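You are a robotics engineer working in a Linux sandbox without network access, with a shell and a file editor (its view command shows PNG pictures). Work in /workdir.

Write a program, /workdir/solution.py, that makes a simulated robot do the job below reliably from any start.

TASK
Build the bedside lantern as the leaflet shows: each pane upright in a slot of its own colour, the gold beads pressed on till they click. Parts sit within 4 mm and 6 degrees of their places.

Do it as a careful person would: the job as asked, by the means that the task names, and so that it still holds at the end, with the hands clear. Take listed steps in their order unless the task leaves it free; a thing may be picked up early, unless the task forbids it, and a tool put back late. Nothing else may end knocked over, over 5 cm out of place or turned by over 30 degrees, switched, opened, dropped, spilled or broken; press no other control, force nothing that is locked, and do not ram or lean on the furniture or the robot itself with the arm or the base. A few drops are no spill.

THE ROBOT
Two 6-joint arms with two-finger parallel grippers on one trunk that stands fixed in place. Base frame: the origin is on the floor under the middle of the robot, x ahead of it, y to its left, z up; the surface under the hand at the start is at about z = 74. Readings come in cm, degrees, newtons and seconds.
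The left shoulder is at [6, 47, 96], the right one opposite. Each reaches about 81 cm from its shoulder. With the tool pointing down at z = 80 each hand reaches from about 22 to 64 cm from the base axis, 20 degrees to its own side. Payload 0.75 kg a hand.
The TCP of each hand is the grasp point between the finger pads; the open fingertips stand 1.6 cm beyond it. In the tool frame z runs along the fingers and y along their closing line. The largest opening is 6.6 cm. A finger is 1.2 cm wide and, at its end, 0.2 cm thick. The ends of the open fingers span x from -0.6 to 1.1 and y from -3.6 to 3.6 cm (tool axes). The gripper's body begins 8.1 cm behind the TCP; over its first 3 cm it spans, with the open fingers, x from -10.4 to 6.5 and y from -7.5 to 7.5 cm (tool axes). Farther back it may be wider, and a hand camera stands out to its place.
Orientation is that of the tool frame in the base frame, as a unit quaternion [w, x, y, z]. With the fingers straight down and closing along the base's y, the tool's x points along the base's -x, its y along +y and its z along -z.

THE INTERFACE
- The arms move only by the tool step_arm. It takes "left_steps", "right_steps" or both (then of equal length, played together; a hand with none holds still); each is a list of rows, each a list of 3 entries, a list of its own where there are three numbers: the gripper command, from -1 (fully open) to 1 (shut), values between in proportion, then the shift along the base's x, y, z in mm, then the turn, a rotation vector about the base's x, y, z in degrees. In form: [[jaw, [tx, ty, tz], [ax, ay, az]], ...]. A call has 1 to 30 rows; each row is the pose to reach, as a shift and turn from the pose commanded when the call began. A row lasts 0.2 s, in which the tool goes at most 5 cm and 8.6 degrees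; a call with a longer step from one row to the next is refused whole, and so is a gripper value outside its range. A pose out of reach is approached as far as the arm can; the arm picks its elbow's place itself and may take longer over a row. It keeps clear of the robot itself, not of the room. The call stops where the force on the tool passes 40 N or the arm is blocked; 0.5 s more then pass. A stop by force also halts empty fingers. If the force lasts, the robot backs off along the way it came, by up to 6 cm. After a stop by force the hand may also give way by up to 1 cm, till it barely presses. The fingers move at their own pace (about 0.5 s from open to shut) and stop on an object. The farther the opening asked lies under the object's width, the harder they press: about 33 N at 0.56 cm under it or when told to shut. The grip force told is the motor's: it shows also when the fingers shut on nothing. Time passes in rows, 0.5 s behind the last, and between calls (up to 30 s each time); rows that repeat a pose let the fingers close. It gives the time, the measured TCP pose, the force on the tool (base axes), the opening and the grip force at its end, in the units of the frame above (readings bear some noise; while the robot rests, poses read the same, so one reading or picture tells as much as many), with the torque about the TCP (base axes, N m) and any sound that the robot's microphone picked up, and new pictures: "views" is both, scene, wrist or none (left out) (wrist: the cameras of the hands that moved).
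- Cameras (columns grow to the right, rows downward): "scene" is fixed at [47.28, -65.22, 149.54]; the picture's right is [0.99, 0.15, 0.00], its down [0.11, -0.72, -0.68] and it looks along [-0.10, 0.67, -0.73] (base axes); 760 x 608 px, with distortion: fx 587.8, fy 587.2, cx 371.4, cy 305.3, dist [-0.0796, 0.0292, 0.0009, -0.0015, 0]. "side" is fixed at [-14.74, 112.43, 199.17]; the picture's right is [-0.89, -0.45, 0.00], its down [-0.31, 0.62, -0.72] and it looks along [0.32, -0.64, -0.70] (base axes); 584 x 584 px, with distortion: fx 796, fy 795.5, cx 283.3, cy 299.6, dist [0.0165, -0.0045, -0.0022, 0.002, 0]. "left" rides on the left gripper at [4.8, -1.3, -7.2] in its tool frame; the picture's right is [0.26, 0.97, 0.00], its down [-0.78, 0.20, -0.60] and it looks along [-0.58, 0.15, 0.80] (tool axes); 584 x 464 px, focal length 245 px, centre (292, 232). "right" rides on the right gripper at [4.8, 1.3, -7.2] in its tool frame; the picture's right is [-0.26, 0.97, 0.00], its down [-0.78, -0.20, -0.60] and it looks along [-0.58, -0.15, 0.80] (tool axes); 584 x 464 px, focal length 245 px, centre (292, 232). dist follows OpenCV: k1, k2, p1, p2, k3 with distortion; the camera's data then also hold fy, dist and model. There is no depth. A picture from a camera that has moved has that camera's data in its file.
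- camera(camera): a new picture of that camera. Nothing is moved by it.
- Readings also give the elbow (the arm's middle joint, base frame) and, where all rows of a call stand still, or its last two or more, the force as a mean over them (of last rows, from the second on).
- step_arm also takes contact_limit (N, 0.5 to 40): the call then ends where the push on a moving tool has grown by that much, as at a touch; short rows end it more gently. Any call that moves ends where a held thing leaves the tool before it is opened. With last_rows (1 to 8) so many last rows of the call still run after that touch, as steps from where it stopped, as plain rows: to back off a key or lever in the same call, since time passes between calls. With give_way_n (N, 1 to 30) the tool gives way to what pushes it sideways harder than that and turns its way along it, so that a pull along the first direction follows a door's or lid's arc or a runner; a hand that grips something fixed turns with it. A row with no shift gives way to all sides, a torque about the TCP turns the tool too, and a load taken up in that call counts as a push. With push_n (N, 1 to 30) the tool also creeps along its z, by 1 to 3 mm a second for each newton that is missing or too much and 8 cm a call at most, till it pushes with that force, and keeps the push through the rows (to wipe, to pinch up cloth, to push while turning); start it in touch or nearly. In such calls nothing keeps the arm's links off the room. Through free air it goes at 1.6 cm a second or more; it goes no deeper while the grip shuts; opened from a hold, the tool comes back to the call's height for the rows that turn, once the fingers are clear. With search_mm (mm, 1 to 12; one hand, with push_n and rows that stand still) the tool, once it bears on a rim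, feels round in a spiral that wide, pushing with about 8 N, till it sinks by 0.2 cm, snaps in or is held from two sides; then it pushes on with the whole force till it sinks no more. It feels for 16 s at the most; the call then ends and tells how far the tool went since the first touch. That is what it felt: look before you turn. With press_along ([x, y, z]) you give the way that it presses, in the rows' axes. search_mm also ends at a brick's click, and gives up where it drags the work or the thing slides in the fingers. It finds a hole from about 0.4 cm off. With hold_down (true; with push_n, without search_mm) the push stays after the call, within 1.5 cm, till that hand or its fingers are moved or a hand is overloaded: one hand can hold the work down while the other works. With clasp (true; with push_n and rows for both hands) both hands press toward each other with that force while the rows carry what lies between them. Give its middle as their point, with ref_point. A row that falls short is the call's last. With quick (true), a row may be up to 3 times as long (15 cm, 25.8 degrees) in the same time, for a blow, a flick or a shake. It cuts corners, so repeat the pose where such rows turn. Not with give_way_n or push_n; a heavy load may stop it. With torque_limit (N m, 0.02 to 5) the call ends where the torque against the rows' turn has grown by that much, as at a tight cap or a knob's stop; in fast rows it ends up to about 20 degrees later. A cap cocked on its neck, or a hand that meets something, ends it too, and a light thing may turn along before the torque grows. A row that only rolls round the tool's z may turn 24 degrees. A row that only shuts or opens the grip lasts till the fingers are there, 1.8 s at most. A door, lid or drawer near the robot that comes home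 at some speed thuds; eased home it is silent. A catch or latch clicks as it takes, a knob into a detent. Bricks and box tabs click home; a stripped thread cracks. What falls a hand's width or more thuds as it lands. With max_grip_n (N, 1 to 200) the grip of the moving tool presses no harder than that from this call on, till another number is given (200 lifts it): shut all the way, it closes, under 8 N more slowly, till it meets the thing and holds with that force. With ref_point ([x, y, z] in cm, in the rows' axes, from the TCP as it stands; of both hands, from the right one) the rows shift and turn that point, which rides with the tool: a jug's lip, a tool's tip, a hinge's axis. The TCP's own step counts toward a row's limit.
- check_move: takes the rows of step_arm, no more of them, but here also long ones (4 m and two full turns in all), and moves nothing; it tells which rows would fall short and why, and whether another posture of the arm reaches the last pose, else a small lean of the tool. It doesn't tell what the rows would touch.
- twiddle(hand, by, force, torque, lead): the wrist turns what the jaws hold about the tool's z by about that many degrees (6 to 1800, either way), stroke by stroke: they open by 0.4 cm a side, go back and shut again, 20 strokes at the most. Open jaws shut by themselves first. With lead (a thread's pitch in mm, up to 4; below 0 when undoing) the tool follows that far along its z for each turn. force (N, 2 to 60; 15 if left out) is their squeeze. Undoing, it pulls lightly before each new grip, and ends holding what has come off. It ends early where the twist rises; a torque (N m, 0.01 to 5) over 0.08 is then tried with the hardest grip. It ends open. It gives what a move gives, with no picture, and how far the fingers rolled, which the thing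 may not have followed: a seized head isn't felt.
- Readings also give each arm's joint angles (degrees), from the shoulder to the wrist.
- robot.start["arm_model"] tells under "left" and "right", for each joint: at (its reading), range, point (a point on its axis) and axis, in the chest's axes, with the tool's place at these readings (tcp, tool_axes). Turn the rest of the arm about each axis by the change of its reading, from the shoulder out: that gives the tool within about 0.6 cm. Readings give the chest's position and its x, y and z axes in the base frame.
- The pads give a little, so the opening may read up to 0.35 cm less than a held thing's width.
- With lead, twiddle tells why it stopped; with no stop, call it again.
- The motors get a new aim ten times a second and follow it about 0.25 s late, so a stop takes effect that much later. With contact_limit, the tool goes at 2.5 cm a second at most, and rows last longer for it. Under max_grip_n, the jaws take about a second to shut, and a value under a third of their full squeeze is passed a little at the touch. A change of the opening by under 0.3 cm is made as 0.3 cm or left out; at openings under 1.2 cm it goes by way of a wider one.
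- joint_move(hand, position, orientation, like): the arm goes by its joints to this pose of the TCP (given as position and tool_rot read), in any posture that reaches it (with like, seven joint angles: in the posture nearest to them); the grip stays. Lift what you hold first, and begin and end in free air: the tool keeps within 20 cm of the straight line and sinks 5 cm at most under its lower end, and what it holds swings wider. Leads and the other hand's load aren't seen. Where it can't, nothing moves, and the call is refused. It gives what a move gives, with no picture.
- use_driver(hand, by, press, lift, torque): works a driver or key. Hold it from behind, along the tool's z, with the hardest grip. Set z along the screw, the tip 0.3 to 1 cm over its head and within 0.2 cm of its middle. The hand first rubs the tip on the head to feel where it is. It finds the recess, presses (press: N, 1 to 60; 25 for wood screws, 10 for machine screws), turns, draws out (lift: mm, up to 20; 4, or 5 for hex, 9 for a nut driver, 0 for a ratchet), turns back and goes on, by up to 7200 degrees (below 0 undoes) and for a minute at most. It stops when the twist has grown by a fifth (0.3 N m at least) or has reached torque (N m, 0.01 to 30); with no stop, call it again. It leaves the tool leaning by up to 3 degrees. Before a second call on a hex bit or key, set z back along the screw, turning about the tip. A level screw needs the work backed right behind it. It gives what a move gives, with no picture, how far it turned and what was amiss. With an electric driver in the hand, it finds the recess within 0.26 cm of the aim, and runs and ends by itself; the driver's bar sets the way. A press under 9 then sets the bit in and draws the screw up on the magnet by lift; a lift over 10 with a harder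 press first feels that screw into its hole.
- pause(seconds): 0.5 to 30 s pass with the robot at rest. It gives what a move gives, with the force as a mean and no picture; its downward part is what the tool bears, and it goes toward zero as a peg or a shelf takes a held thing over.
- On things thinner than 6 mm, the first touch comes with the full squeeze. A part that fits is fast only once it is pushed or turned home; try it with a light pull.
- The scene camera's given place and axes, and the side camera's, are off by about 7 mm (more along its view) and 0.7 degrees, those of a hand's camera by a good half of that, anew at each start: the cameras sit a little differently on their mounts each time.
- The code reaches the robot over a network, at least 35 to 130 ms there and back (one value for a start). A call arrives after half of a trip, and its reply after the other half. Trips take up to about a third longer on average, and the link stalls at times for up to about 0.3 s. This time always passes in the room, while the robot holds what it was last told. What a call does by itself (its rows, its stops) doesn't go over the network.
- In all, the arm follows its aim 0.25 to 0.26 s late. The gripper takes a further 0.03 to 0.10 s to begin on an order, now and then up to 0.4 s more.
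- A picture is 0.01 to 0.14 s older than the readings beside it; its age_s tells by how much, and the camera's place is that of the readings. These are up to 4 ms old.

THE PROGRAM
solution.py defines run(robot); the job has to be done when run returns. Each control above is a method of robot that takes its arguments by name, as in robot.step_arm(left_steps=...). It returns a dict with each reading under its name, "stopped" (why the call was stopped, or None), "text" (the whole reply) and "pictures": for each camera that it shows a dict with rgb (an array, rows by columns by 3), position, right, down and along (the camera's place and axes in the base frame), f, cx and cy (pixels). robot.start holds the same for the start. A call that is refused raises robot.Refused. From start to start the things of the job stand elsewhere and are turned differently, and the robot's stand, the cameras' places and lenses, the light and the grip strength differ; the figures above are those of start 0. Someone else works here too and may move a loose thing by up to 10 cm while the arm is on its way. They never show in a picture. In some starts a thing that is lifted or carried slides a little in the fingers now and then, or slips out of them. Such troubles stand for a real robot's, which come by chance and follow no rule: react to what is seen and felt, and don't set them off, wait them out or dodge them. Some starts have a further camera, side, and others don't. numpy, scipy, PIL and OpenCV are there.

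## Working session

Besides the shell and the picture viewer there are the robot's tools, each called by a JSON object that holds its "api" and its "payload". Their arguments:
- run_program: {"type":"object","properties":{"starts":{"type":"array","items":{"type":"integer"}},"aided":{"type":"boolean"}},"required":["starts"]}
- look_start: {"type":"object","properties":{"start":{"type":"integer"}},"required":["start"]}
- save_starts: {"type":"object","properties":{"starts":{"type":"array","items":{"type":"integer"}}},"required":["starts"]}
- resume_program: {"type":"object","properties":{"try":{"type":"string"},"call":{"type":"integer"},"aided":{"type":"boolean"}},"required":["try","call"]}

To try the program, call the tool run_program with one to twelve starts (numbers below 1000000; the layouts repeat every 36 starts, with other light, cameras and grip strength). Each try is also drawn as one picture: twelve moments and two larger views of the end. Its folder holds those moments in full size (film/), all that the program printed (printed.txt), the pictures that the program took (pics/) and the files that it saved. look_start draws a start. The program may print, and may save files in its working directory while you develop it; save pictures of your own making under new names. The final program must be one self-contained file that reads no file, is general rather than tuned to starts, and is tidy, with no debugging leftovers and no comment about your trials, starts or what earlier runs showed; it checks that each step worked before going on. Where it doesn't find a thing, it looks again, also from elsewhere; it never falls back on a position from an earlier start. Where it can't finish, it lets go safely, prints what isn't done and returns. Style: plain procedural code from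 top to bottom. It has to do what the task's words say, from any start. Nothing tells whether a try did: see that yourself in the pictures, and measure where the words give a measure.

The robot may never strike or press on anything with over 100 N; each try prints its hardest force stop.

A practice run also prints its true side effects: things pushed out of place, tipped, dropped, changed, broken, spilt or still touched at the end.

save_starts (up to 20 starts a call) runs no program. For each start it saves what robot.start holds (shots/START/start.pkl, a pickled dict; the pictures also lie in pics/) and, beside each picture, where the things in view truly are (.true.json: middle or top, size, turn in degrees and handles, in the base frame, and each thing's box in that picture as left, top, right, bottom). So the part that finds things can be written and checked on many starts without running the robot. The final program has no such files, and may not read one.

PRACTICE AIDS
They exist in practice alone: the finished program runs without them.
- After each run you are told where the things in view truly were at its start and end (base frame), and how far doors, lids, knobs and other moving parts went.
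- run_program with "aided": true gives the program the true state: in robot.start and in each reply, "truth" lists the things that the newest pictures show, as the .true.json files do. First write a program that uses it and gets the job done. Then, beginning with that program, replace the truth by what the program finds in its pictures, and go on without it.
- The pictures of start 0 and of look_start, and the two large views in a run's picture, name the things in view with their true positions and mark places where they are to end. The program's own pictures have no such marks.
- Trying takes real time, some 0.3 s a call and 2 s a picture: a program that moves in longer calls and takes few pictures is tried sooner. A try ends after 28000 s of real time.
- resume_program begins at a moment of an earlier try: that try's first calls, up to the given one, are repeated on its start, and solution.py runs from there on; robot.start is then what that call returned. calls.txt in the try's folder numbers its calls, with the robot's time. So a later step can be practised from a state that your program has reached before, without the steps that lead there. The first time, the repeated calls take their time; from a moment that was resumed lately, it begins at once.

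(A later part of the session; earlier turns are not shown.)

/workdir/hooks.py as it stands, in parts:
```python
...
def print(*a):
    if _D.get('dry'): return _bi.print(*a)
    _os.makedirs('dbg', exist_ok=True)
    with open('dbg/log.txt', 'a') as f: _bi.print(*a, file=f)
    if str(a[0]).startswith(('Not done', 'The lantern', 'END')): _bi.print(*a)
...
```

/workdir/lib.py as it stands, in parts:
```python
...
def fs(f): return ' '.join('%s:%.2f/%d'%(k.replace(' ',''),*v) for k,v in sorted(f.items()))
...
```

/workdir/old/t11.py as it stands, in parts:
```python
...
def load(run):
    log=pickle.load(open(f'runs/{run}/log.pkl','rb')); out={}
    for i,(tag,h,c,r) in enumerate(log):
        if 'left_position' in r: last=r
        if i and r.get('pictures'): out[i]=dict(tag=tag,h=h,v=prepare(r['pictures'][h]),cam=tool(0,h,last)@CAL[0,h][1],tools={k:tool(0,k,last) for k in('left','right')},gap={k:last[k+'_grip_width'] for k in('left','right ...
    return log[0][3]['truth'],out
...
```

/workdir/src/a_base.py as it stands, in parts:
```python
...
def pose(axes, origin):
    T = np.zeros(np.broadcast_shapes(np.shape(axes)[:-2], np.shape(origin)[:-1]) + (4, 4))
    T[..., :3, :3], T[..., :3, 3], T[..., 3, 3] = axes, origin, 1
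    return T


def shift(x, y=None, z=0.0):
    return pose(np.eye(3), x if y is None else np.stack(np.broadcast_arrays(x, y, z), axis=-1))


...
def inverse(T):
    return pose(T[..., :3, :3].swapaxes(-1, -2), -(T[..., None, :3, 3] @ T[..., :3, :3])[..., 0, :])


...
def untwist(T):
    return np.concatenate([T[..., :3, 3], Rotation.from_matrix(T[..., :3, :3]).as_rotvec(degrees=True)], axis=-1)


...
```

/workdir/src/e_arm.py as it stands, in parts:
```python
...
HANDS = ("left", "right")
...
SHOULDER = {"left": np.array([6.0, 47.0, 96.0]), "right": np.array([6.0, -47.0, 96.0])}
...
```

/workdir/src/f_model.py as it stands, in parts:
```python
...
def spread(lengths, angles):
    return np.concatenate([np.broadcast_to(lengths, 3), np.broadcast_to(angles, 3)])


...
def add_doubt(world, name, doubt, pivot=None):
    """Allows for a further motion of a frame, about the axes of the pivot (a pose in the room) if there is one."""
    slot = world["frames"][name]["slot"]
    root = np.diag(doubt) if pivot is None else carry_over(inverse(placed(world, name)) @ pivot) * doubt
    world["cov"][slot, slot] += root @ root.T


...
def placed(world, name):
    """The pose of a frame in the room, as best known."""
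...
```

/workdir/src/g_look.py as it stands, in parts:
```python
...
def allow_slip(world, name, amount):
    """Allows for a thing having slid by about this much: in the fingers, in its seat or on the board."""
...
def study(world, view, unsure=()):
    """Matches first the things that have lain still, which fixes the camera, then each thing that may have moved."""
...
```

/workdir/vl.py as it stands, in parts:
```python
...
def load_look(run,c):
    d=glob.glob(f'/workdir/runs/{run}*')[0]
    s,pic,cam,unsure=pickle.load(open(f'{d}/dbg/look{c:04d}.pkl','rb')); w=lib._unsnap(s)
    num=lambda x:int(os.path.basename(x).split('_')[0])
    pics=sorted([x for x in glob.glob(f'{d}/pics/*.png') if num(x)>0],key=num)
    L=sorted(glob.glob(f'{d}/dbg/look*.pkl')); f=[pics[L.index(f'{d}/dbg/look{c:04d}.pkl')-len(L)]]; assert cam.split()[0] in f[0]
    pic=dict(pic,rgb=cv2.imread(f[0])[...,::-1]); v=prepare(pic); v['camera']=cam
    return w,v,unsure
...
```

```bash
cd /workdir && cat src/k_job.py hooks.py build.sh lg.sh ed.py
```

```text
# ---------------------------------------------------------------- the job

STEPS = [[("candle", RING)], [(colour + " pane", slot) for colour, slot in zip(SIDE_COLOURS, SLOTS)],
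         [("post", socket) for socket in SOCKETS], [("roof", TOP)], [("bead", pin) for pin in PINS]]


def is_done(world, kind, place):
    frame = world["frames"].get(occupant(world, place), {})
    return frame.get("kind") == kind and frame["fast"]


def open_tasks(world):
    """What is left of the first incomplete step."""
    return next(filter(None, ([task for task in step if not is_done(world, *task)] for step in STEPS)), [])


def loose_parts(world, kind):
    finished = [occupant(world, place) for step in STEPS for part, place in step if is_done(world, part, place)]
    return [name for name in things(world, kind) if name not in finished]


def start_costs(world, maps, name):
    """The costs of the grips on a part where it is, with what has been learnt from failed tries."""
    frame = world["frames"][name]
    return grip_costs(world, maps, frame["kind"], placed(world, name)) + frame["shunned"]


def ordered(world, tasks):
    """The tasks in an order in which no part blocks the way to a later one, found by taking the finished step apart."""
    parts = {kind: loose_parts(world, kind) for kind, _ in tasks}
    starts = {kind: np.min([start_costs(world, height_maps(world, [name]), name) for name in names], axis=0)
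              for kind, names in parts.items() if names}
    earlier, later = [task for task in tasks if task[0] in starts], []

    def cost(k):
        kind, place = earlier[k]
        built = [(KINDS[part]["shape"], seat_pose(world, other)) for part, other in earlier if other is not place]
        maps = height_maps(world, sum(parts.values(), []), built)
        spares = [other for _, other in later if kind != "bead"]
        return next_leg(world, maps, kind, starts[kind], seat_costs(world, maps, kind, place), spares)[0]

    while earlier:
        later.insert(0, earlier.pop(min(range(len(earlier)), key=cost)))
    return later


def best_leg(world, kind, place):
    """The first leg of the cheapest way for any loose part of the kind: (cost, hand, grip, spare place, part)."""
    legs = [(np.inf, None, None, None, None)]
    for detours in (False, True):
        for name in loose_parts(world, kind) if legs[0][0] > 4 else []:
            maps = height_maps(world, [name])
            start, finish = start_costs(world, maps, name), seat_costs(world, maps, kind, place)
            legs.append((*next_leg(world, maps, kind, start, finish, spare_places(world, maps, kind) * detours), name))
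        legs.sort(key=lambda leg: leg[0])
    return legs[0]


def rescue_leg(world):
    """A leg that takes away a bead which the finished lantern would shield from the hands, if there is one."""
    lantern = [(LANTERN, placed(world, "plinth"))]
    taller = [name for name in things(world) if name != "board" and not name.startswith("bead")]
    for name in loose_parts(world, "bead") if occupant(world, TOP) is None else []:
        later = grip_costs(world, height_maps(world, taller + [name], lantern), "bead", placed(world, name))
        if later.min() > 2.5:
            maps, bare = height_maps(world, [name], lantern), height_maps(world, taller)
            start = start_costs(world, height_maps(world, [name]), name)
            finish = np.min([seat_costs(world, bare, "bead", pin) for pin in PINS], axis=0)
            leg = next_leg(world, maps, "bead", start, finish, spare_places(world, maps, "bead"), direct=False)
            DEBUG("rescue", name, later.min(), start.min(), leg[0])
            if start.min() < later.min() - 1 and np.isfinite(leg[0]):
                return *leg, name
    return None


def is_flawed(world, name):
    """Whether a part that was put in for good is a pane that leans or a bead that has not clicked."""
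    frame = world["frames"][name]
    lean = angle_between(placed(world, name)[:3, 2], placed(world, "plinth")[:3, 2])
    return frame["fast"] and (not frame["clicked"] if frame["kind"] == "bead" else "pane" in frame["kind"] and lean > 3.2)


def mend_a_part(world):
    """Mends a flawed part if there is one within reach; returns whether there was."""
    for name in things(world):
        frame = world["frames"][name]
        if is_flawed(world, name) and frame["mendings"] < 3:
            costs = start_costs(world, height_maps(world, [name]), name)
            cost, hand, grip, _ = next_leg(world, None, frame["kind"], costs, costs, [])
            if cost < 12:
                DEBUG("plan", name, cost, hand, grip, frame["seat"])
                frame["mendings"] += 1
                mend(world, hand, name, grip)
                return True
    return False


def worst_pin(world, plinth):
    """The cost of the pin that will be hardest to reach if the plinth stands like this."""
    maps = height_maps(world, things(world), [(KINDS["roof"]["shape"], plinth @ TOP["pose"])])
    return max(grip_costs(world, maps, "bead", plinth @ pin["pose"]).min() for pin in PINS)


def draw_plinth_nearer(world):
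    """Slides the plinth by up to 4 cm if otherwise a pin would be out of reach; returns whether it did."""
    plinth = placed(world, "plinth")
    riders = [name for name in things(world) if world["frames"][name]["parent"] == "plinth"]
    if len(riders) > 1 or np.linalg.norm(world["frames"]["plinth"].get("judged", 0) - plinth[:3, 3]) < 1:
        return False
    world["frames"]["plinth"]["judged"] = plinth[:3, 3]
    best, maps = (worst_pin(world, plinth), None), height_maps(world, riders)
    rim = apply(plinth, skin(lathe([(9.75, 0.3), (9.75, 0.4)], 6), 0.5))
    for by in apply(turn("z", np.arange(120, 241, 20)), [(2.5, 0, 0), (4, 0, 0)]).reshape(-1, 3) if best[0] > 3 else []:
        swept = rim + np.linspace(0.3, 1.1, 5)[:, None, None] * by
        is_beyond = np.max(apply(inverse(plinth), swept) @ SIDES[:, :3, 0].T, axis=-1) > 9
        if intrusion(maps, FINGERTIP, swept[is_beyond]).max() < 0:
            best = min(best, (worst_pin(world, shift(by) @ plinth) + 1, by), key=lambda option: option[0])
    if best[1] is None:
        return False
    cost, hand, grip, _ = next_leg(world, maps, "plinth", start_costs(world, height_maps(world), "plinth"),
                                   grip_costs(world, height_maps(world), "plinth", plinth), [])
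    DEBUG("drag", best, cost)
    world["frames"]["plinth"]["judged"] = plinth[:3, 3] + best[1]
    if np.isfinite(cost):
        drag_plinth(world, hand, grip, best[1])
    return True


def unload(world, hand):
    """Puts the held part where it is bound for or, if its grip does not allow that, in a spare place."""
    arm, maps = world[hand], height_maps(world)
    kind = world["frames"][arm["holds"]]["kind"]

    def cost(place):
        return load_stances(world, maps, hand, place)[0].min() + place["toll"]

    for place, final in [arm["goal"]] + [(place, False) for place in sorted(spare_places(world, maps, kind), key=cost)]:
        failures = sum(np.allclose(place["pose"], T) for T in arm["tried"])
        if failures < 2 and occupant(world, place) is None and np.isfinite(cost(place)):
            arm["tried"].append(place["pose"])
            return put(world, hand, place, final)
    raise RuntimeError(f"there is nowhere to put the {kind}")


def shun(world, hand, name, grip):
    """Makes a grip dearer for the next plan, and like grips a little, in case it fails."""
    frame = world["frames"][name]
    same = np.array([other is grip for other in GRIPS[frame["kind"]]])
    frame["shunned"] = frame["shunned"] + np.outer(np.array(HANDS) == hand, 0.5 + same)


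def advance(world):
    """Moves one part by one leg of its way; returns whether there was a way."""
    for name in things(world, "pane"):
        add_doubt(world, name, spread(0, (0, 1.0, 0)) * (world["frames"][name]["seat"] is not None))
    look(world, "scene")
    search(world)
    for hand in HANDS:
        if world[hand]["holds"]:
            unload(world, hand)
            return True
    if draw_plinth_nearer(world) or mend_a_part(world):
        return True
    leg, tasks = rescue_leg(world), open_tasks(world)
    if {id(place) for _, place in tasks} != {id(place) for kind, place in world["order"] if not is_done(world, kind, place)}:
        world["order"] = ordered(world, tasks)
    for kind, place in world["order"] if leg is None else []:
        if not is_done(world, kind, place):
            leg = best_leg(world, kind, place)
            if np.isfinite(leg[0]):
                break
    if leg is None or not np.isfinite(leg[0]):
        return False
    cost, hand, grip, spare, name = leg
    world[hand]["goal"] = (spare, False) if spare else (place, True)
    DEBUG("plan", name, cost, hand, grip, world[hand]["goal"][0])
    shun(world, hand, name, grip)
    take(world, hand, name, grip)
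    unload(world, hand)
    return True


def back_off(world):
    """After trouble: notes what has left the fingers and takes the hands straight up until they are clear."""
    for hand in HANDS:
        if world[hand]["holds"] and world[hand]["gap"] < max(world[hand]["grip"]["width"] - 0.6, 0.15):
            lose(world, world[hand]["holds"])
        if world[hand]["holds"] is None and world[hand]["jaw"] == 1:
            set_fingers(world, hand, world[hand]["grip"]["opening"])
        depth = intrusion(height_maps(world), TRAVEL, loaded_points(world, hand, world[hand]["joints"])).max()
        if depth > 0.3:
            glide(world, hand, shift(min(depth + 0.5, 6) * UP) @ placed(world, hand))


def abandon(world, hand):
    """Gets rid of a load at the end: in a spare place if it can, else on whatever is under it."""
    name = world[hand]["holds"]
    world[hand]["tried"] = [world[hand]["goal"][0]["pose"]] * 2
    attempt(world, unload, hand)
    if world[hand]["holds"]:
        depth = intrusion(height_maps(world), BARE, loaded_points(world, hand, world[hand]["joints"])).max()
        attempt(world, glide, hand, shift(min(depth + 0.2, 0) * UP) @ placed(world, hand))
        set_fingers(world, hand, world[hand]["grip"]["opening"])
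        lose(world, name)
        back_off(world)


def attempt(world, action, *arguments):
    """Runs an action and returns its result; after trouble, reports it and returns None."""
    try:
        return action(world, *arguments)
    except (RuntimeError, ValueError, world["robot"].Refused) as trouble:
        print(f"Trouble: {trouble}.")
        return None


def run(robot):
    world = new_world(robot)
    DEBUG("world", world)
    survey(world)
    troubles = 0
    for _ in range(70):
        DEBUG("step", *(open_tasks(world) or [("check", None)])[0])
        moved = attempt(world, advance)
        if moved is None:
            troubles += 1
            attempt(world, back_off)
        if moved is False or troubles > 14:
            break
    for hand in HANDS:
        if world[hand]["holds"]:
            attempt(world, abandon, hand)
        attempt(world, park, hand)
    left_over = [kind for step in STEPS for kind, place in step
                 if not is_done(world, kind, place) or is_flawed(world, occupant(world, place))]
    print("Not done: " + ", ".join(left_over) + "." if left_over else "The lantern is built.")
    DEBUG("end")


# ---- development hooks (never in the final file)
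import pickle as _pk, time as _tm, os as _os
_D = {'w': None, 'log': [], 'n': 0, 'calls': 0, 't0': _tm.process_time(), 'time': 0, 'truth': None}
np.set_printoptions(linewidth=250, suppress=True, precision=2)
import builtins as _bi
def print(*a):
    if _D.get('dry'): return _bi.print(*a)
    _os.makedirs('dbg', exist_ok=True)
    with open('dbg/log.txt', 'a') as f: _bi.print(*a, file=f)
    if str(a[0]).startswith(('Not done', 'The lantern', 'END')): _bi.print(*a)
_ALL = [RING] + SLOTS + SOCKETS + [TOP] + PINS + STANDS['post'] + STANDS['pane']
def _pname(p):
    for k, q in enumerate(_ALL):
        if q is p: return (['ring'] + ['slot%d' % i for i in range(6)] + ['socket%d' % i for i in range(6)] + ['top'] + ['pin%d' % i for i in range(6)] + ['stand%d' % (i % 6) for i in range(12)])[k]
    return None if p is None else 'spare%s' % p['pose'][:3, 3].round(0)
def _snap(w):
    fr = {k: dict(f, seat=next((i for i, q in enumerate(_ALL) if q is f.get('seat')), f.get('seat'))) for k, f in w['frames'].items()}
    return {**{k: v for k, v in w.items() if k not in ('robot', 'frames')}, 'frames': fr, 'order': []}
def _unsnap(s, robot=None):
    for f in s['frames'].values():
        for k, v in dict(fast=True, seat=None, sightings=0, misses=0, evidence=0, mendings=0, clicked=False, shunned=0).items(): f.setdefault(k, v)
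        if isinstance(f.get('seat'), int): f['seat'] = _ALL[f['seat']]
    s['robot'] = robot; s['order'] = []
    for h in HANDS:
        s[h].setdefault('clicked', False)
        if 'goal' in s[h]: s[h]['goal'] = (next((q for q in _ALL if q['parent'] == s[h]['goal'][0]['parent'] and np.allclose(q['pose'], s[h]['goal'][0]['pose'])), s[h]['goal'][0]), s[h]['goal'][1])
    return s
class _Spy:
    def __init__(s, r): s.r = r; s.start = r.start; s.Refused = r.Refused
    def __getattr__(s, k):
        def f(**a):
            if _D['calls'] > _D.get('limit', 2500): _pk.dump(_D['log'], open('dbg/moves.pkl', 'wb')); raise KeyError('dev stop')
            _D['calls'] += 1; o = getattr(s.r, k)(**a); _D['time'] = o.get('time_s', _D['time'])
            if o.get('truth'): _D['truth'] = o['truth']; _D['seen'] = o['truth'] + [t for t in _D.get('seen', []) if all(np.linalg.norm(np.subtract(t['centre'], u['centre'])) > 1.5 for u in o['truth'])]
            if k == 'camera': _D['pic'] = {x: y for x, y in o['pictures'][a['camera']].items() if x != 'rgb'}
            extra = [l for l in o['text'].split('\n') if l and not l.startswith(('left', 'right', 'chest', 'time_s'))] if k != 'camera' else []
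            if extra: print('   #%d %s: %s' % (_D['calls'], k, ' | '.join(extra)[:400]))
            return o
        return f
def DEBUG(tag, *a):
    w = _D['w']; c = '#%d' % _D['calls']
    if tag == 'world':
        _D['w'] = a[0]; a[0]['robot'] = _Spy(a[0]['robot']); _os.makedirs('dbg', exist_ok=True)
    elif tag == 'play':
        _D['log'].append((_D['calls'], a[0], np.array(a[1]), w[a[0]]['joints'].copy(), w[a[0]]['force'], w[a[0]]['gap'], _D.get('ctx')))
    elif tag == 'look':
        if not _D.get('dry'): _pk.dump((_snap(w), _D['pic'], a[0]['camera'], list(a[1])), open('dbg/look%04d.pkl' % _D['calls'], 'wb'))
        _D['before'] = {k: placed(w, k) for k in things(w)}; _D['cam'] = placed(w, a[0]['camera'])
    elif tag == 'looked':
        f = a[1]; held = [w[h]['holds'] for h in HANDS if w[h]['holds']]; o = ''
        for k in held:
            h = w['frames'][k]['parent']
            o += ' %s %.2f/%d d%s sd %.2f' % (k, *f.get(k, (0, 0)), (inverse(placed(w, 'plinth')) @ placed(w, k))[:3, 3] - (inverse(_D['before']['plinth']) @ _D['before'][k])[:3, 3], doubt_between(w, k, 'plinth', placed(w, k)[:3, 3]))
        print('  %s look %s n%d mean %.2f%s%s' % (c, a[0]['camera'][:5], len(f), np.mean([x[0] for x in f.values()] or 0), o, ''.join(' LOW %s %.2f/%d' % (k, *x) for k, x in f.items() if x[0] < .38 and x[1] >= 12)))
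    elif tag == 'step':
        print('%s t=%.0f cpu=%.0f STEP %s %s' % (c, _D['time'], _tm.process_time() - _D['t0'], a[0], _pname(a[1])))
        if not _D.get('dry') and not missing(w, 'plinth'):
            o = ''
            for sl in SLOTS:
                k = occupant(w, sl); c0 = apply(seat_pose(w, sl), (0, 0, 5.8))
                tt = [t['tilt'] for t in _D.get('seen', []) if 'pane' in t['name'] and np.linalg.norm(c0 - t['centre']) < 2.5]
                o += '     . ' if k is None else ' %4.1f/%s' % (np.degrees((inverse(seat_pose(w, sl)) @ placed(w, k))[0, 2]), tt[0] if tt else '?')
            if o.strip(' .'): print('   leans t=%4.0f' % _D['time'], o)
        if not _D.get('dry'): _pk.dump(_snap(w), open('dbg/step%04d.pkl' % _D['calls'], 'wb')); _pk.dump(_D['log'], open('dbg/moves.pkl', 'wb'))
    elif tag == 'plan':
        g = a[3]
        if isinstance(g, dict): print(' plan %s cost %.2f %s width %.2f tilt %.0f -> %s' % (a[0], a[1], a[2], g['width'], np.degrees(np.arctan2(-g['tools'][0][2, 0], -g['tools'][0][2, 2])), _pname(a[4])))
        else: print(' no plan')
    elif tag == 'end': _pk.dump(_D['log'], open('dbg/moves.pkl', 'wb')); _pk.dump(_snap(w), open('dbg/end.pkl', 'wb')); print('END t=%.0f cpu=%.0f calls=%d' % (_D['time'], _tm.process_time() - _D['t0'], _D['calls']))
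    elif tag == 'rescue': print(' rescue %s later %.1f now %.1f way %.1f' % a)
    elif tag == 'drag': print(' drag', *a)
    elif tag == 'settle': print('    settle', a[1])
    elif tag == 'lower': print('   %s lower %.2f miss %s F %s' % (c, a[1], a[2], w[a[0]]['force']))
    elif tag == 'press': print('   %s press %.0f at %s F %s' % (c, a[1], a[2], w[a[0]]['force']))
    elif tag == 'put': print(' put', a[0], untwist(twist(w['error'][w['frames'][a[0]]['slot']])), 'plinth', untwist(inverse(placed(w, 'board')) @ placed(w, 'plinth')))
    elif tag == 'ends': print('    ends', a[0], a[1][:5], np.array(a[2]).ravel(), '%.1f' % a[3])
    else: print('    found?', tag, a[0][:5], '%.2f %.2f/%d' % a[1:4], a[4])
def doubt_between(world, name, other, point):
    """Largest spread of a point that rides with one frame, as seen from another."""
    J = np.c_[np.eye(3), np.radians(np.cross(point, np.eye(3)))] @ (motion(world, name) - motion(world, other))
    return np.sqrt(np.linalg.eigvalsh(J[:2] @ world["cov"] @ J[:2].T)[-1])


#!/bin/sh
# dev build: ./build.sh [extra files]; final build: ./build.sh final
cd /workdir
if [ "$1" = final ]; then cat src/*.py | grep -v '^ *DEBUG(' > solution.py; else cat src/*.py hooks.py "$@" > solution.py; fi
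# lg.sh RUN_start [from to] : digest (no args) or full log between call numbers
f=$(ls -d /workdir/runs/$1)/dbg/log.txt
if [ -z "$2" ]; then grep -v "settle\|lower\| look \|found?\|ends \| put \|press \|leans" $f | sed 's/ cpu=[0-9]*//; s/ cost / /; s/width //; s/ t=[0-9]* STEP//' | awk '/^#/{printf "\n%s",$0;next}{printf " |%s",$0}' | awk '{k=$0; gsub(/[#0-9.]/,"",k)} k==p{c++;next} {if(c)print "  (x" c ")"; c=0; p=k; print} END{if(c)print "  (x" c ")"}' | cut -c1-${W:-260} | tail -${N:-45}
else awk -v a=$2 -v b=$3 '{if(match($0,/#[0-9]+/))n=substr($0,RSTART+1,RLENGTH-1)+0} n>=a&&n<=b' $f | cut -c1-${W:-200}; fi
def sub(f,a,b,n=1):
    f='/workdir/src/'+f if '/' not in f else f
    s=open(f).read(); assert s.count(a)>=1,(f,a); assert n==0 or s.count(a)==1,('many',f,a); open(f,'w').write(s.replace(a,b))
def put_def(f,name,text):
    """replace top-level def"""
    import re
    f='/workdir/src/'+f; s=open(f).read(); m=re.search(r'^def %s\(.*?(?=^\S|\Z)'%name,s,re.S|re.M); assert m,name
    tail=m.group(0)[len(m.group(0).rstrip('\n')):]
    open(f,'w').write(s[:m.start()]+(text.strip('\n')+tail if text.strip() else '')+s[m.end():])
```

```bash
cd /workdir && ls runs | tail -12; sh lg.sh 020_start62 40 130 | cut -c1-170 | head -120
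```

```text
018_start29
019_start1
019_start14
019_start18
019_start4
019_start9
020_start40
020_start43
020_start45
020_start46
020_start62
020_start71
  #40 look right n15 mean 0.66
    ends bead 1 right [ 0.69 41.    0.61 41.  ] 5.2
    ends bead 2 right [ 0.7  26.    0.41 38.  ] 22.1
    ends bead 3 right [ 0.64 65.    0.61 48.  ] 1.7
  #42 look right n10 mean 0.57
#44 t=96 cpu=9 STEP candle ring
    ends bead 5 scene [ 0.45 24.    0.72 18.  ] 4.5
  #45 look scene n16 mean 0.64
 drag (np.float64(2.2522350243706297), array([-3.76, -1.37,  0.  ])) 0.5097270943685899
    ends bead 3 right [ 0.64 38.    0.62 32.  ] 2.4
    ends bead 2 right [ 0.6  35.    0.39 53.  ] 29.5
    ends bead 0 right [ 0.7  34.    0.67 48.  ] 8.4
  #49 look right n10 mean 0.64
  #51 look right n7 mean 0.63
    settle [0.01 0.12 0.25]
    settle [-0.03 -0.15  0.01]
    settle [-0.11 -0.18 -0.3 ]
    settle [0.06 0.08 0.07]
    ends bead 3 right [ 0.66 41.    0.59 30.  ] 4.5
    ends bead 0 right [ 0.75 26.    0.68 39.  ] 10.1
  #59 look right n9 mean 0.59 LOW pane 2 0.11/22
 put plinth [-0.06  0.06 -0.01  0.24  0.2   0.16] plinth [-2.64 -3.25  0.04 -0.17  0.26 94.8 ]
#59 t=116 cpu=11 STEP candle ring
  #60 look scene n18 mean 0.62
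 plan candle cost 0.50 right width 3.79 tilt 45 -> ring
  #64 look right n3 mean 0.64
  #66 look right n3 mean 0.59 LOW plinth 0.30/46
    settle [ 0.    0.05 -0.2 ]
  #69 look right n3 mean 0.69 candle 0.62/134 d[ 0.02  0.01 -0.04] sd 0.08
  #72 look right n4 mean 0.70 candle 0.67/175 d[-0.07  0.06  0.03] sd 0.03
  #73 look left  n11 mean 0.70 candle 0.71/44 d[-0.    0.02  0.01] sd 0.03
    settle [-0.02 -0.01 -0.  ]
  #76 look left  n7 mean 0.70 candle 0.76/37 d[-0.01  0.05  0.01] sd 0.05
  #77 look right n4 mean 0.69 candle 0.68/189 d[-0.01 -0.   -0.05] sd 0.02
    settle [0.02 0.01 0.04]
   #78 lower 0.61 miss [-0.01  0.02  0.02] F [-5.3 -5.9  1.3]
   #79 lower 0.26 miss [-0.01 -0.01  0.13] F [1.1 0.7 2. ]
   #80 lower -0.10 miss [0.09 0.06 0.09] F [-6.7 -6.4  2.6]
  #83 look left  n11 mean 0.72
  #84 look right n4 mean 0.70
 put candle [-0.03  0.07  0.01 -0.04 -0.05  0.03] plinth [-2.63 -3.16  0.03 -0.05  0.08 94.86]
#84 t=146 cpu=13 STEP blue pane slot0
  #85 look scene n20 mean 0.61
 plan pane 4 cost 5.79 left width 5.63 tilt 45 -> slot1
  #89 look left  n4 mean 0.71
  #91 look left  n4 mean 0.64
    settle [-0.   -0.02 -0.05]
  #94 look left  n4 mean 0.70 pane 4 0.69/249 d[-0.   -0.18  0.03] sd 0.11
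  #100 look left  n6 mean 0.67 pane 4 0.65/245 d[ 0.06  0.02 -0.04] sd 0.08
    ends bead 3 right [ 0.76 40.    0.72 29.  ] 5.4
    ends bead 1 right [ 0.67 30.    0.68 22.  ] 5.0
    ends bead 0 right [ 0.8  32.    0.69 47.  ] 13.7
  #101 look right n13 mean 0.68 pane 4 0.73/133 d[-0.   -0.02  0.  ] sd 0.04 LOW post 0 0.35/98
    settle [ 0.01  0.04 -0.02]
    ends bead 3 right [ 0.72 40.    0.73 29.  ] 5.0
    ends bead 1 right [ 0.68 30.    0.69 22.  ] 4.8
    ends bead 0 right [ 0.8  32.    0.69 47.  ] 17.3
  #104 look right n13 mean 0.68 pane 4 0.76/120 d[ 0.   -0.01  0.  ] sd 0.05 LOW post 0 0.34/97
    ends bead 5 left  [ 0.7  32.    0.39 50.  ] 14.4
  #105 look left  n6 mean 0.69 pane 4 0.69/246 d[ 0.01 -0.   -0.01] sd 0.03
    settle [ 0.    0.03 -0.02]
   #106 lower 1.63 miss [ 0.02 -0.01  0.03] F [ 1.5 -0.7  1. ]
   #107 lower 1.22 miss [-0.07  0.03  0.  ] F [-2.4  6.1  0.5]
   #108 lower 0.81 miss [-0.08 -0.05 -0.03] F [-0.2  0.6  1.8]
   #109 lower 0.40 miss [-0.04 -0.08  0.02] F [ 0.3 -1.2  1.6]
    ends bead 3 right [ 0.74 40.    0.74 29.  ] 4.8
    ends bead 1 right [ 0.69 30.    0.72 22.  ] 4.2
    ends bead 0 right [ 0.8  32.    0.68 47.  ] 21.1
  #112 look right n13 mean 0.68 LOW post 0 0.34/97
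  #113 look left  n7 mean 0.29 LOW bead 5 0.01/13 LOW board 0.04/163 LOW candle 0.14/22 LOW pane 4 0.35/218
 put pane 4 [ 0.01 -0.02  0.09  0.33 -4.97  0.44] plinth [-3.28 -3.23  0.01  0.04  0.03 93.72]
#113 t=183 cpu=17 STEP blue pane slot0
   leans t= 183      .   5.0/?     .      .      .      . 
  #114 look scene n13 mean 0.59
 plan pane 4 cost 1.21 right width 5.63 tilt 45 -> slot5
    ends bead 5 right [ 0.72 32.    0.44 43.  ] 23.4
    ends bead 4 right [ 0.69 42.    0.42 60.  ] 23.4
  #121 look right n12 mean 0.60
    ends bead 5 right [ 0.69 30.    0.48 43.  ] 29.7
    ends bead 4 right [ 0.68 41.    0.4  58.  ] 34.8
  #123 look right n12 mean 0.65
    settle [ 0.04  0.04 -0.13]
    found? plinth right 0.00 0.69/99 [56.96 -8.06 74.67]
The plinth has been moved.
  #126 look right n12 mean 0.55 pane 4 0.69/250 d[ -6.67 -11.27   0.03] sd 0.10 LOW plinth 0.10/105
    ends bead 3 right [ 0.68 29.    0.64 30.  ] 6.2
    ends bead 0 right [ 0.76 28.    0.72 41.  ] 22.2
  #130 look right n7 mean 0.70 pane 4 0.76/249 d[ 0.05  0.   -0.02] sd 0.09
```

```bash
cd /workdir && for s in 45 71 43; do echo == $s; N=70 W=150 sh lg.sh 020_start$s | grep -i "trouble\|drag\|rim\|moved\|END\|not where\|rescue" ; done; cat vl.py | head -60
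```

```text
== 45
#852 check None |The lantern is built. |END t=1174 calls=857
== 71
#44 candle ring | drag (np.float64(2.206392969607867), array([-3.06,  2.57,  0.  ])) 0.265613503940596
#93 candle ring | rescue bead 0 later inf now 0.3 way 8.4 | plan bead 0 8.43 right 2.37 tilt -180 -> spare[-17.  13.   1.]
#146 blue pane slot0 | plan pane 0 3.38 left 0.52 tilt 45 -> slot1 |The orange pane met the rim; aiming again.
#518 post socket2 | plan post 1 0.35 right 0.67 tilt 45 -> socket2 |The post met the rim; aiming again.
#737 bead pin1 | plan bead 1 3.88 right 1.75 tilt 105 -> pin4 |Trouble: row 5 steps farther than a row can; nothing moved.
#782 bead pin1 | plan bead 5 1.43 left 1.75 tilt 52 -> pin1 |The bead met the rim; aiming again. |   #828 step_arm: heard: snap
#871 bead pin3 | plan bead 3 6.84 left 2.37 tilt -180 -> spare[-17.  34.   1.] |Trouble: row 8 steps farther than a row can; nothing moved.
#935 check None |The lantern is built. |END t=1266 calls=940
== 43
#784 check None |The lantern is built. |END t=1086 calls=789
# python3 vl.py RUN CALL... : replays study() on these looks and draws overlays (option -z name: zoom on thing; -n no overlay)
from lib import *
import lib
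exec(open('hooks.py').read().split('def DEBUG')[0],lib.__dict__); lib._D['dry']=True
def load_look(run,c):
    d=glob.glob(f'/workdir/runs/{run}*')[0]
    s,pic,cam,unsure=pickle.load(open(f'{d}/dbg/look{c:04d}.pkl','rb')); w=lib._unsnap(s)
    num=lambda x:int(os.path.basename(x).split('_')[0])
    pics=sorted([x for x in glob.glob(f'{d}/pics/*.png') if num(x)>0],key=num)
    L=sorted(glob.glob(f'{d}/dbg/look*.pkl')); f=[pics[L.index(f'{d}/dbg/look{c:04d}.pkl')-len(L)]]; assert cam.split()[0] in f[0]
    pic=dict(pic,rgb=cv2.imread(f[0])[...,::-1]); v=prepare(pic); v['camera']=cam
    return w,v,unsure
if __name__=='__main__':
    a=sys.argv[1:]; z=None; sc=1.0
    if '-z' in a: i=a.index('-z'); z=a[i+1]; del a[i:i+2]
    if '-s' in a: i=a.index('-s'); sc=float(a[i+1]); del a[i:i+2]
    plain='-n' in a; a=[x for x in a if x!='-n']
    ims=[]
    for c in a[1:]:
        plain=c.endswith('n'); c=c.rstrip('n'); w,v,unsure=load_look(a[0],int(c)); f=study(w,v,unsure); print(c,v['camera'],fs(f))
        k=3 if z else sc
        im=overlay(w,v,k,['board'][:0] or None) if not plain else None
        if plain:
            im=cv2.resize(np.clip(255*(v['rgb']/255)**.8,0,255).astype(np.uint8)[...,::-1],None,fx=k,fy=k,interpolation=cv2.INTER_CUBIC)
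            if v['camera'][0] in 'lr': im=im[::-1,::-1].copy()
        if z:
            p=project(v,placed(w,v['camera']),apply(placed(w,z),middle_of(w,z)))[0]*k
            if v['camera'][0] in 'lr': p=np.array(im.shape[1::-1])-p
            R=int(300*sc); im=np.pad(im,((2*R,2*R),(2*R,2*R),(0,0))); x,y=(np.clip(p,-R,np.array(im.shape[1::-1])-3*R)+2*R).astype(int); im=im[y-R:y+R,x-R:x+R].copy()
        cv2.putText(im,c,(4,16),0,.6,(255,255,255),2); ims.append(im)
    grid(ims,min(len(ims),2 if ims[0].shape[1]>500 else 3))
```

```bash
cd /workdir && export OMP_NUM_THREADS=1 OPENBLAS_NUM_THREADS=1; cat lib.py | head -50; python3 vl.py 020_start62 105 113 123 126 | cut -c1-400
```

```text
import pickle,glob,sys,time,json,os
for _f in sorted(glob.glob('/workdir/src/*.py')): exec(compile(open(_f).read(),_f,'exec'))
np.set_printoptions(linewidth=200,suppress=True,precision=2)
class Still:
    def __init__(s,start): s.start=start
def start_of(n):
    d=pickle.load(open(f'/workdir/shots/{n}/start.pkl','rb'))
    d['truth']=max((json.load(open(f))['things'] for f in glob.glob(f'/workdir/shots/{n}/pics/*.true.json')),key=len); return d
def mkview(p,c): v=prepare(p); v['camera']=c+' camera'; return v
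def overlay(world,view,scale=1,wanted=None):
    im=cv2.resize(np.clip(255*(view['rgb']/255)**.8,0,255).astype(np.uint8)[...,::-1],None,fx=scale,fy=scale,interpolation=cv2.INTER_CUBIC).copy()
    s=samples(world,view,wanted or things(world),3,400)
    if s is not None:
        o,l=edge_candidates(view,s,2); w=(l*np.exp(-.5*(o/.9)**2)).sum(1)
        for i,(p,n) in enumerate(zip(s['pixel'],s['normal'])):
            t=np.array([n[1],-n[0]])*.7
            cv2.line(im,tuple((((p-t+.5)*scale-.5)*16).astype(int)),tuple((((p+t+.5)*scale-.5)*16).astype(int)),(0,255,0) if w[i]>.15 else (255,0,255),1,cv2.LINE_AA,4)
    return im[::-1,::-1].copy() if view['camera'][0] in 'lr' else im
def grid(ims,cols,out='/workdir/v/a.png'):
    H=max(i.shape[0] for i in ims);W=max(i.shape[1] for i in ims)
    ims=[np.pad(i,((0,H-i.shape[0]),(0,W-i.shape[1]),(0,0))) for i in ims]
    while len(ims)%cols: ims.append(ims[0]*0)
    cv2.imwrite(out,np.vstack([np.hstack(ims[i:i+cols]) for i in range(0,len(ims),cols)]))
def true_board(tr):
    posts=[t for t in tr if t['name']=='lantern post']; panes=[t for t in tr if 'pane' in t['name']]
    A=np.vstack([POST_STANDS[:,:2,3],PANE_STANDS[:,:2,3]])[[0,1,2,3,4,5,8,7,6,10,9,11]]
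    Bp=np.array([t['centre'][:2] for t in posts+panes])
    a0,b0=A.mean(0),Bp.mean(0); H=(A-a0).T@(Bp-b0); yaw=np.degrees(np.arctan2(H[0,1]-H[1,0],H[0,0]+H[1,1]))
    return shift(b0[0],b0[1],74.6)@turn('z',yaw)@shift(-a0[0],-a0[1])
def fs(f): return ' '.join('%s:%.2f/%d'%(k.replace(' ',''),*v) for k,v in sorted(f.items()))
def DEBUG(*a): pass
105 left camera bead5:0.69/32 board:0.69/110 pane3:0.71/122 pane4:0.69/246 plinth:0.66/121 roof:0.69/191
113 left camera bead5:0.01/13 board:0.04/163 candle:0.14/22 pane3:0.47/119 pane4:0.35/218 plinth:0.44/130 roof:0.57/194
123 right camera bead4:0.69/41 bead5:0.65/30 board:0.71/127 pane4:0.70/248 plinth:0.62/136 post0:0.61/108 post1:0.57/45 post2:0.64/32 post3:0.62/12 post4:0.80/6 post5:0.58/12 roof:0.62/189
126 right camera bead4:0.68/43 bead5:0.71/32 board:0.71/113 pane4:0.69/250 plinth:0.10/105 post0:0.67/123 post1:0.60/54 post2:0.57/33 post3:0.50/24 post4:0.44/9 post5:0.28/3 roof:0.65/195
```

View /workdir/v/a.png

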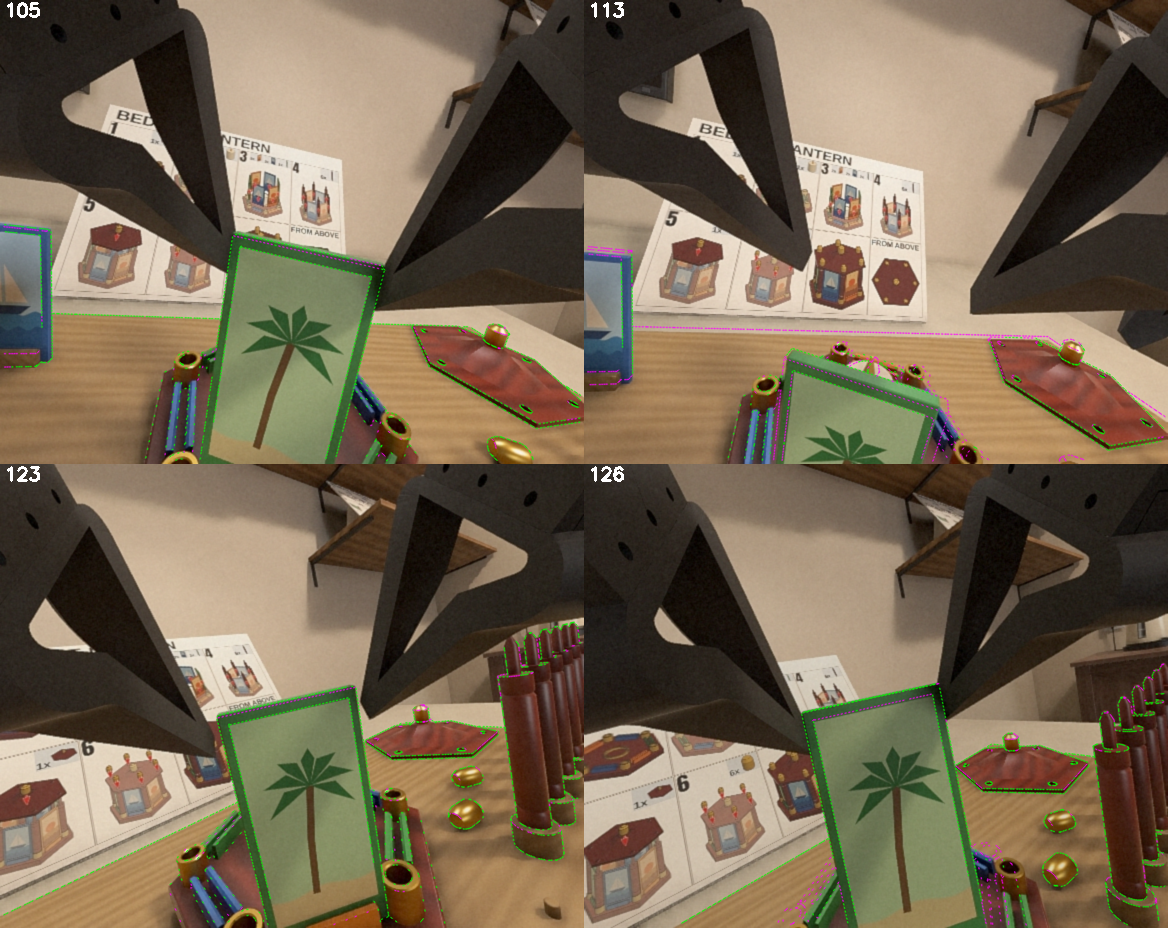

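```bash
cd /workdir && export OMP_NUM_THREADS=1 OPENBLAS_NUM_THREADS=1; cat > tmp.py <<'E'
from vl import *
for c in (113,126):
    w,v,u=load_look('020_start62',c); h=v['camera'].split()[0]
    T0=placed(w,h); P0=placed(w,'plinth')
    add_doubt(w,h,spread(0.3,1.0)); allow_slip(w,'plinth',0.5)
    f=study(w,v,u); print(c,fs(f)); print(untwist(inverse(T0)@placed(w,h)), 'plinth',untwist(inverse(P0)@placed(w,'plinth')), w[h]['joints'])
m=pickle.load(open(glob.glob('runs/020_start62/dbg/moves.pkl')[0],'rb'))
for x in m:
    if 102<=x[0]<=126: print(x[0],x[1],len(x[2]),x[2][-1],x[3],x[4],x[5])
E
python3 tmp.py; grep -n "^11[0-3]\|^ *11[0-3]" runs/020_start62/calls.txt | cut -c1-200
```

```text
113 bead5:0.81/2 board:0.76/163 candle:0.77/30 pane3:0.73/118 pane4:0.62/206 plinth:0.66/135 roof:0.69/198
[-0.42  0.09 -0.26  0.23 -0.65 -0.17] plinth [ 0.06 -0.05 -0.01 -0.03  0.04 -0.08] [-54.76  53.44  41.24  27.38  47.98 -41.94]
126 bead4:0.70/43 bead5:0.66/33 board:0.69/113 pane4:0.70/250 plinth:0.67/95 post0:0.67/121 post1:0.60/56 post2:0.59/33 post3:0.48/24 post4:0.49/9 post5:0.51/4 roof:0.65/195
[-0.    0.01 -0.02 -0.07  0.06 -0.02] plinth [ 0.57  1.79 -0.01  0.06 -0.08 -1.  ] [ 55.94  53.18  42.68 -47.71  80.49  88.97]
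102 left 2 [-54.87  51.39  42.82  29.48  45.7  -44.1 ] [-54.79  53.92  42.    28.5   46.59 -43.43] [  7.6 -11.   -0.8] 5.6
103 left 2 [-54.97  53.67  43.67  30.03  44.64 -44.88] [-54.84  54.14  43.75  29.64  44.9  -44.52] [ 1.3 -1.1  1.8] 5.6
106 left 3 [-54.99  54.    44.16  30.38  43.93 -45.43] [-54.8   54.21  44.81  30.18  43.73 -45.2 ] [ 1.5 -0.7  1. ] 5.6
107 left 3 [-55.01  54.21  43.76  30.67  43.91 -45.82] [-54.86  54.67  44.62  30.23  43.86 -45.33] [-2.4  6.1  0.5] 5.6
108 left 3 [-55.01  54.43  44.9   30.96  42.9  -46.22] [-54.95  55.02  44.83  30.79  43.39 -46.09] [-0.2  0.6  1.8] 5.6
109 left 2 [-54.79  54.66  45.23  31.25  42.4  -46.61] [-54.87  55.3   44.97  30.78  42.92 -46.21] [ 0.3 -1.2  1.6] 5.6
110 left 2 [-54.79  54.66  45.23  31.25  42.4  -46.61] [-54.78  55.33  45.33  30.81  42.48 -46.36] [-0.2 -1.4  1.4] 6.6
111 left 4 [-54.79  51.04  40.32  27.86  47.79 -42.32] [-54.76  53.44  41.24  27.38  47.98 -41.94] [ 0.2 -0.9 -4.9] 6.6
115 left 22 [-14.89 -18.89 109.92  -0.2   69.75  -0.17] [-15.06 -17.76 109.75   0.03  70.14   0.06] [ 5.4 -1.1  2.1] 6.6
117 right 2 [ 26.12  17.26 103.22  51.53  33.85 -72.71] [ 26.21  17.5  104.22  51.56  33.76 -72.69] [-5.8 -2.5  0.1] 6.6
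118 right 30 [ 55.91  50.3   38.23 -47.06  85.02  84.09] [ 56.03  51.11  37.75 -46.58  85.79  83.94] [-0.8 -1.4  1. ] 6.6
119 right 2 [ 55.71  53.12  41.4  -47.55  81.02  88.55] [ 55.8   53.74  41.45 -47.2   81.22  88.35] [-0.2 -0.2  1.5] 6.6
120 right 2 [ 55.79  53.49  42.61 -47.78  80.03  89.71] [ 55.81  53.96  42.69 -47.48  80.22  89.75] [0.1 1.3 2.5] 6.6
122 right 4 [ 56.21  55.85  46.11 -49.38  76.42  94.38] [ 56.01  56.19  46.17 -48.65  76.68  94.14] [0.9 1.4 2. ] 6.6
124 right 2 [ 56.21  55.85  46.11 -49.38  76.42  94.38] [ 56.03  56.27  46.39 -49.24  76.41  94.23] [2.7 4.4 4.4] 5.6
125 right 5 [ 56.11  51.04  41.28 -47.92  80.94  88.45] [ 55.94  53.18  42.68 -47.71  80.49  88.97] [ 2.6  2.2 -3.8] 5.6
110:110 181.8 s step_arm
111:111 183.2 s step_arm
112:112 183.2 s camera
113:113 183.6 s camera
```

```bash
cd /workdir && export OMP_NUM_THREADS=1 OPENBLAS_NUM_THREADS=1; cat > tmp.py <<'E'
from vl import *
for run in ('020_start62','020_start45','020_start71'):
    out=[]; mount={}
    for f in sorted(glob.glob(f'runs/{run}/dbg/look*.pkl')):
        s,pic,cam,u=pickle.load(open(f,'rb')); h=cam.split()[0]
        if h not in HANDS: continue
        st=pose(Rotation.from_matrix(np.array([pic["right"], pic["down"], pic["along"]]).T).as_matrix(),pic['position'])
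        M=inverse(shift(SHOULDER[h])@s[h]['read'])@st
        mount.setdefault(h,[]).append((int(f[-8:-4]),M,pic.get('age_s')))
    for h,l in mount.items():
        V=np.array([untwist(inverse(l[0][1])@M) for c,M,a in l]); V-=np.median(V,0)
        print(run,h,len(V),'sd',V.std(0),'mad',np.median(abs(V),0))
        for (c,M,a),v in zip(l,V):
            if np.linalg.norm(v[:3])>.1 or np.linalg.norm(v[3:])>.35: print('  ',c,v,a)
E
python3 tmp.py | head -60
```

```text
020_start62 left 135 sd [0.03 0.04 0.02 0.09 0.07 0.06] mad [0.01 0.01 0.01 0.04 0.05 0.04]
   113 [-0.13  0.39  0.   -0.63 -0.1  -0.31] 0.026
   658 [ 0.11  0.06  0.11 -0.2  -0.03  0.1 ] 0.046
020_start62 right 150 sd [0.02 0.02 0.02 0.07 0.07 0.07] mad [0.01 0.01 0.01 0.04 0.04 0.04]
020_start45 left 117 sd [0.02 0.03 0.02 0.05 0.06 0.06] mad [0.01 0.01 0.01 0.03 0.04 0.04]
   105 [-0.01 -0.13  0.01  0.06  0.1  -0.17] 0.078
   123 [ 0.   -0.22  0.08  0.08  0.07 -0.07] 0.087
   325 [-0.03  0.12 -0.11  0.    0.06 -0.03] 0.082
   694 [-0.05  0.1   0.04 -0.05  0.07  0.01] 0.081
020_start45 right 129 sd [0.02 0.02 0.02 0.07 0.06 0.06] mad [0.01 0.01 0.01 0.04 0.04 0.04]
020_start71 left 130 sd [0.02 0.04 0.02 0.07 0.06 0.07] mad [0.01 0.02 0.01 0.04 0.04 0.05]
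   193 [-0.01  0.21 -0.02 -0.03 -0.1  -0.03] 0.098
   935 [-0.05  0.17  0.02 -0.01 -0.01 -0.16] 0.093
020_start71 right 144 sd [0.02 0.02 0.02 0.05 0.07 0.07] mad [0.01 0.02 0.01 0.04 0.05 0.04]
   431 [-0.02 -0.13 -0.01 -0.05  0.09 -0.21] 0.073
   553 [ 0.03  0.08 -0.06  0.07 -0.05 -0.  ] 0.074
```

```bash
cd /workdir; grep -l "has been moved" runs/*/dbg/log.txt; ls runs/020_start62 runs/020_start62/film
```

```text
runs/020_start62/dbg/log.txt
runs/020_start62:
calls.txt
dbg
film
film.png
pics
printed.txt
solution.py

runs/020_start62/film:
00_0s.png
01_72s.png
02_146s.png
03_262s.png
04_426s.png
05_581s.png
06_665s.png
07_856s.png
08_1113s.png
09_1263s.png
10_1447s.png
11_1606s.png
```

```bash
cd /workdir && for d in runs/020*; do echo $d $(stat -c %y $d/solution.py | cut -c1-19) $(stat -c %y $d/dbg/end.pkl | cut -c1-19); done; ls -la --time-style=full-iso runs/019_start1/solution.py; du -sh runs; df -h . | tail -1; N=200 W=220 sh lg.sh 020_start46 | grep -n "bead\|rouble" | tail -32
```

```text
runs/020_start40 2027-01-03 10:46:20 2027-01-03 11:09:57
runs/020_start43 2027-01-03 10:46:37 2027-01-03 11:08:47
runs/020_start45 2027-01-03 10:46:20 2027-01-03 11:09:56
runs/020_start46 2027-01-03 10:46:20 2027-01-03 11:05:46
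runs/020_start62 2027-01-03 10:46:37 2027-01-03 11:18:13
runs/020_start71 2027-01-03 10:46:19 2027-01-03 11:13:06
-rw-r--r-- 1 agent agent 91999 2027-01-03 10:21:37.282097476 +0000 runs/019_start1/solution.py
4.1G	runs
/dev/vda        252G  5.7G   76G   7% /
15:#516 bead pin0 | plan bead 2 0.51 right 1.75 tilt 52 -> pin5 |   #543 step_arm: heard: snap
16:#548 bead pin0 | plan bead 1 1.31 right 1.75 tilt -45 -> pin4 |Trouble: the bead lies otherwise than it seemed.
17:#555 bead pin0 | plan bead 4 2.00 right 1.75 tilt 90 -> pin4 |The bead met the rim; aiming again. |   #587 step_arm: heard: pop |The bead met the rim; aiming again. |The bead met the rim; aiming again. |Trouble: row 4 st
18:#619 bead pin0
20:#632 bead pin0 |   #637 step_arm: heard: thud, thud |Trouble: row 2 steps farther than a row can; nothing moved. |Not done: green pane, bead, bead, bead, bead, bead. |END t=924 calls=638
```

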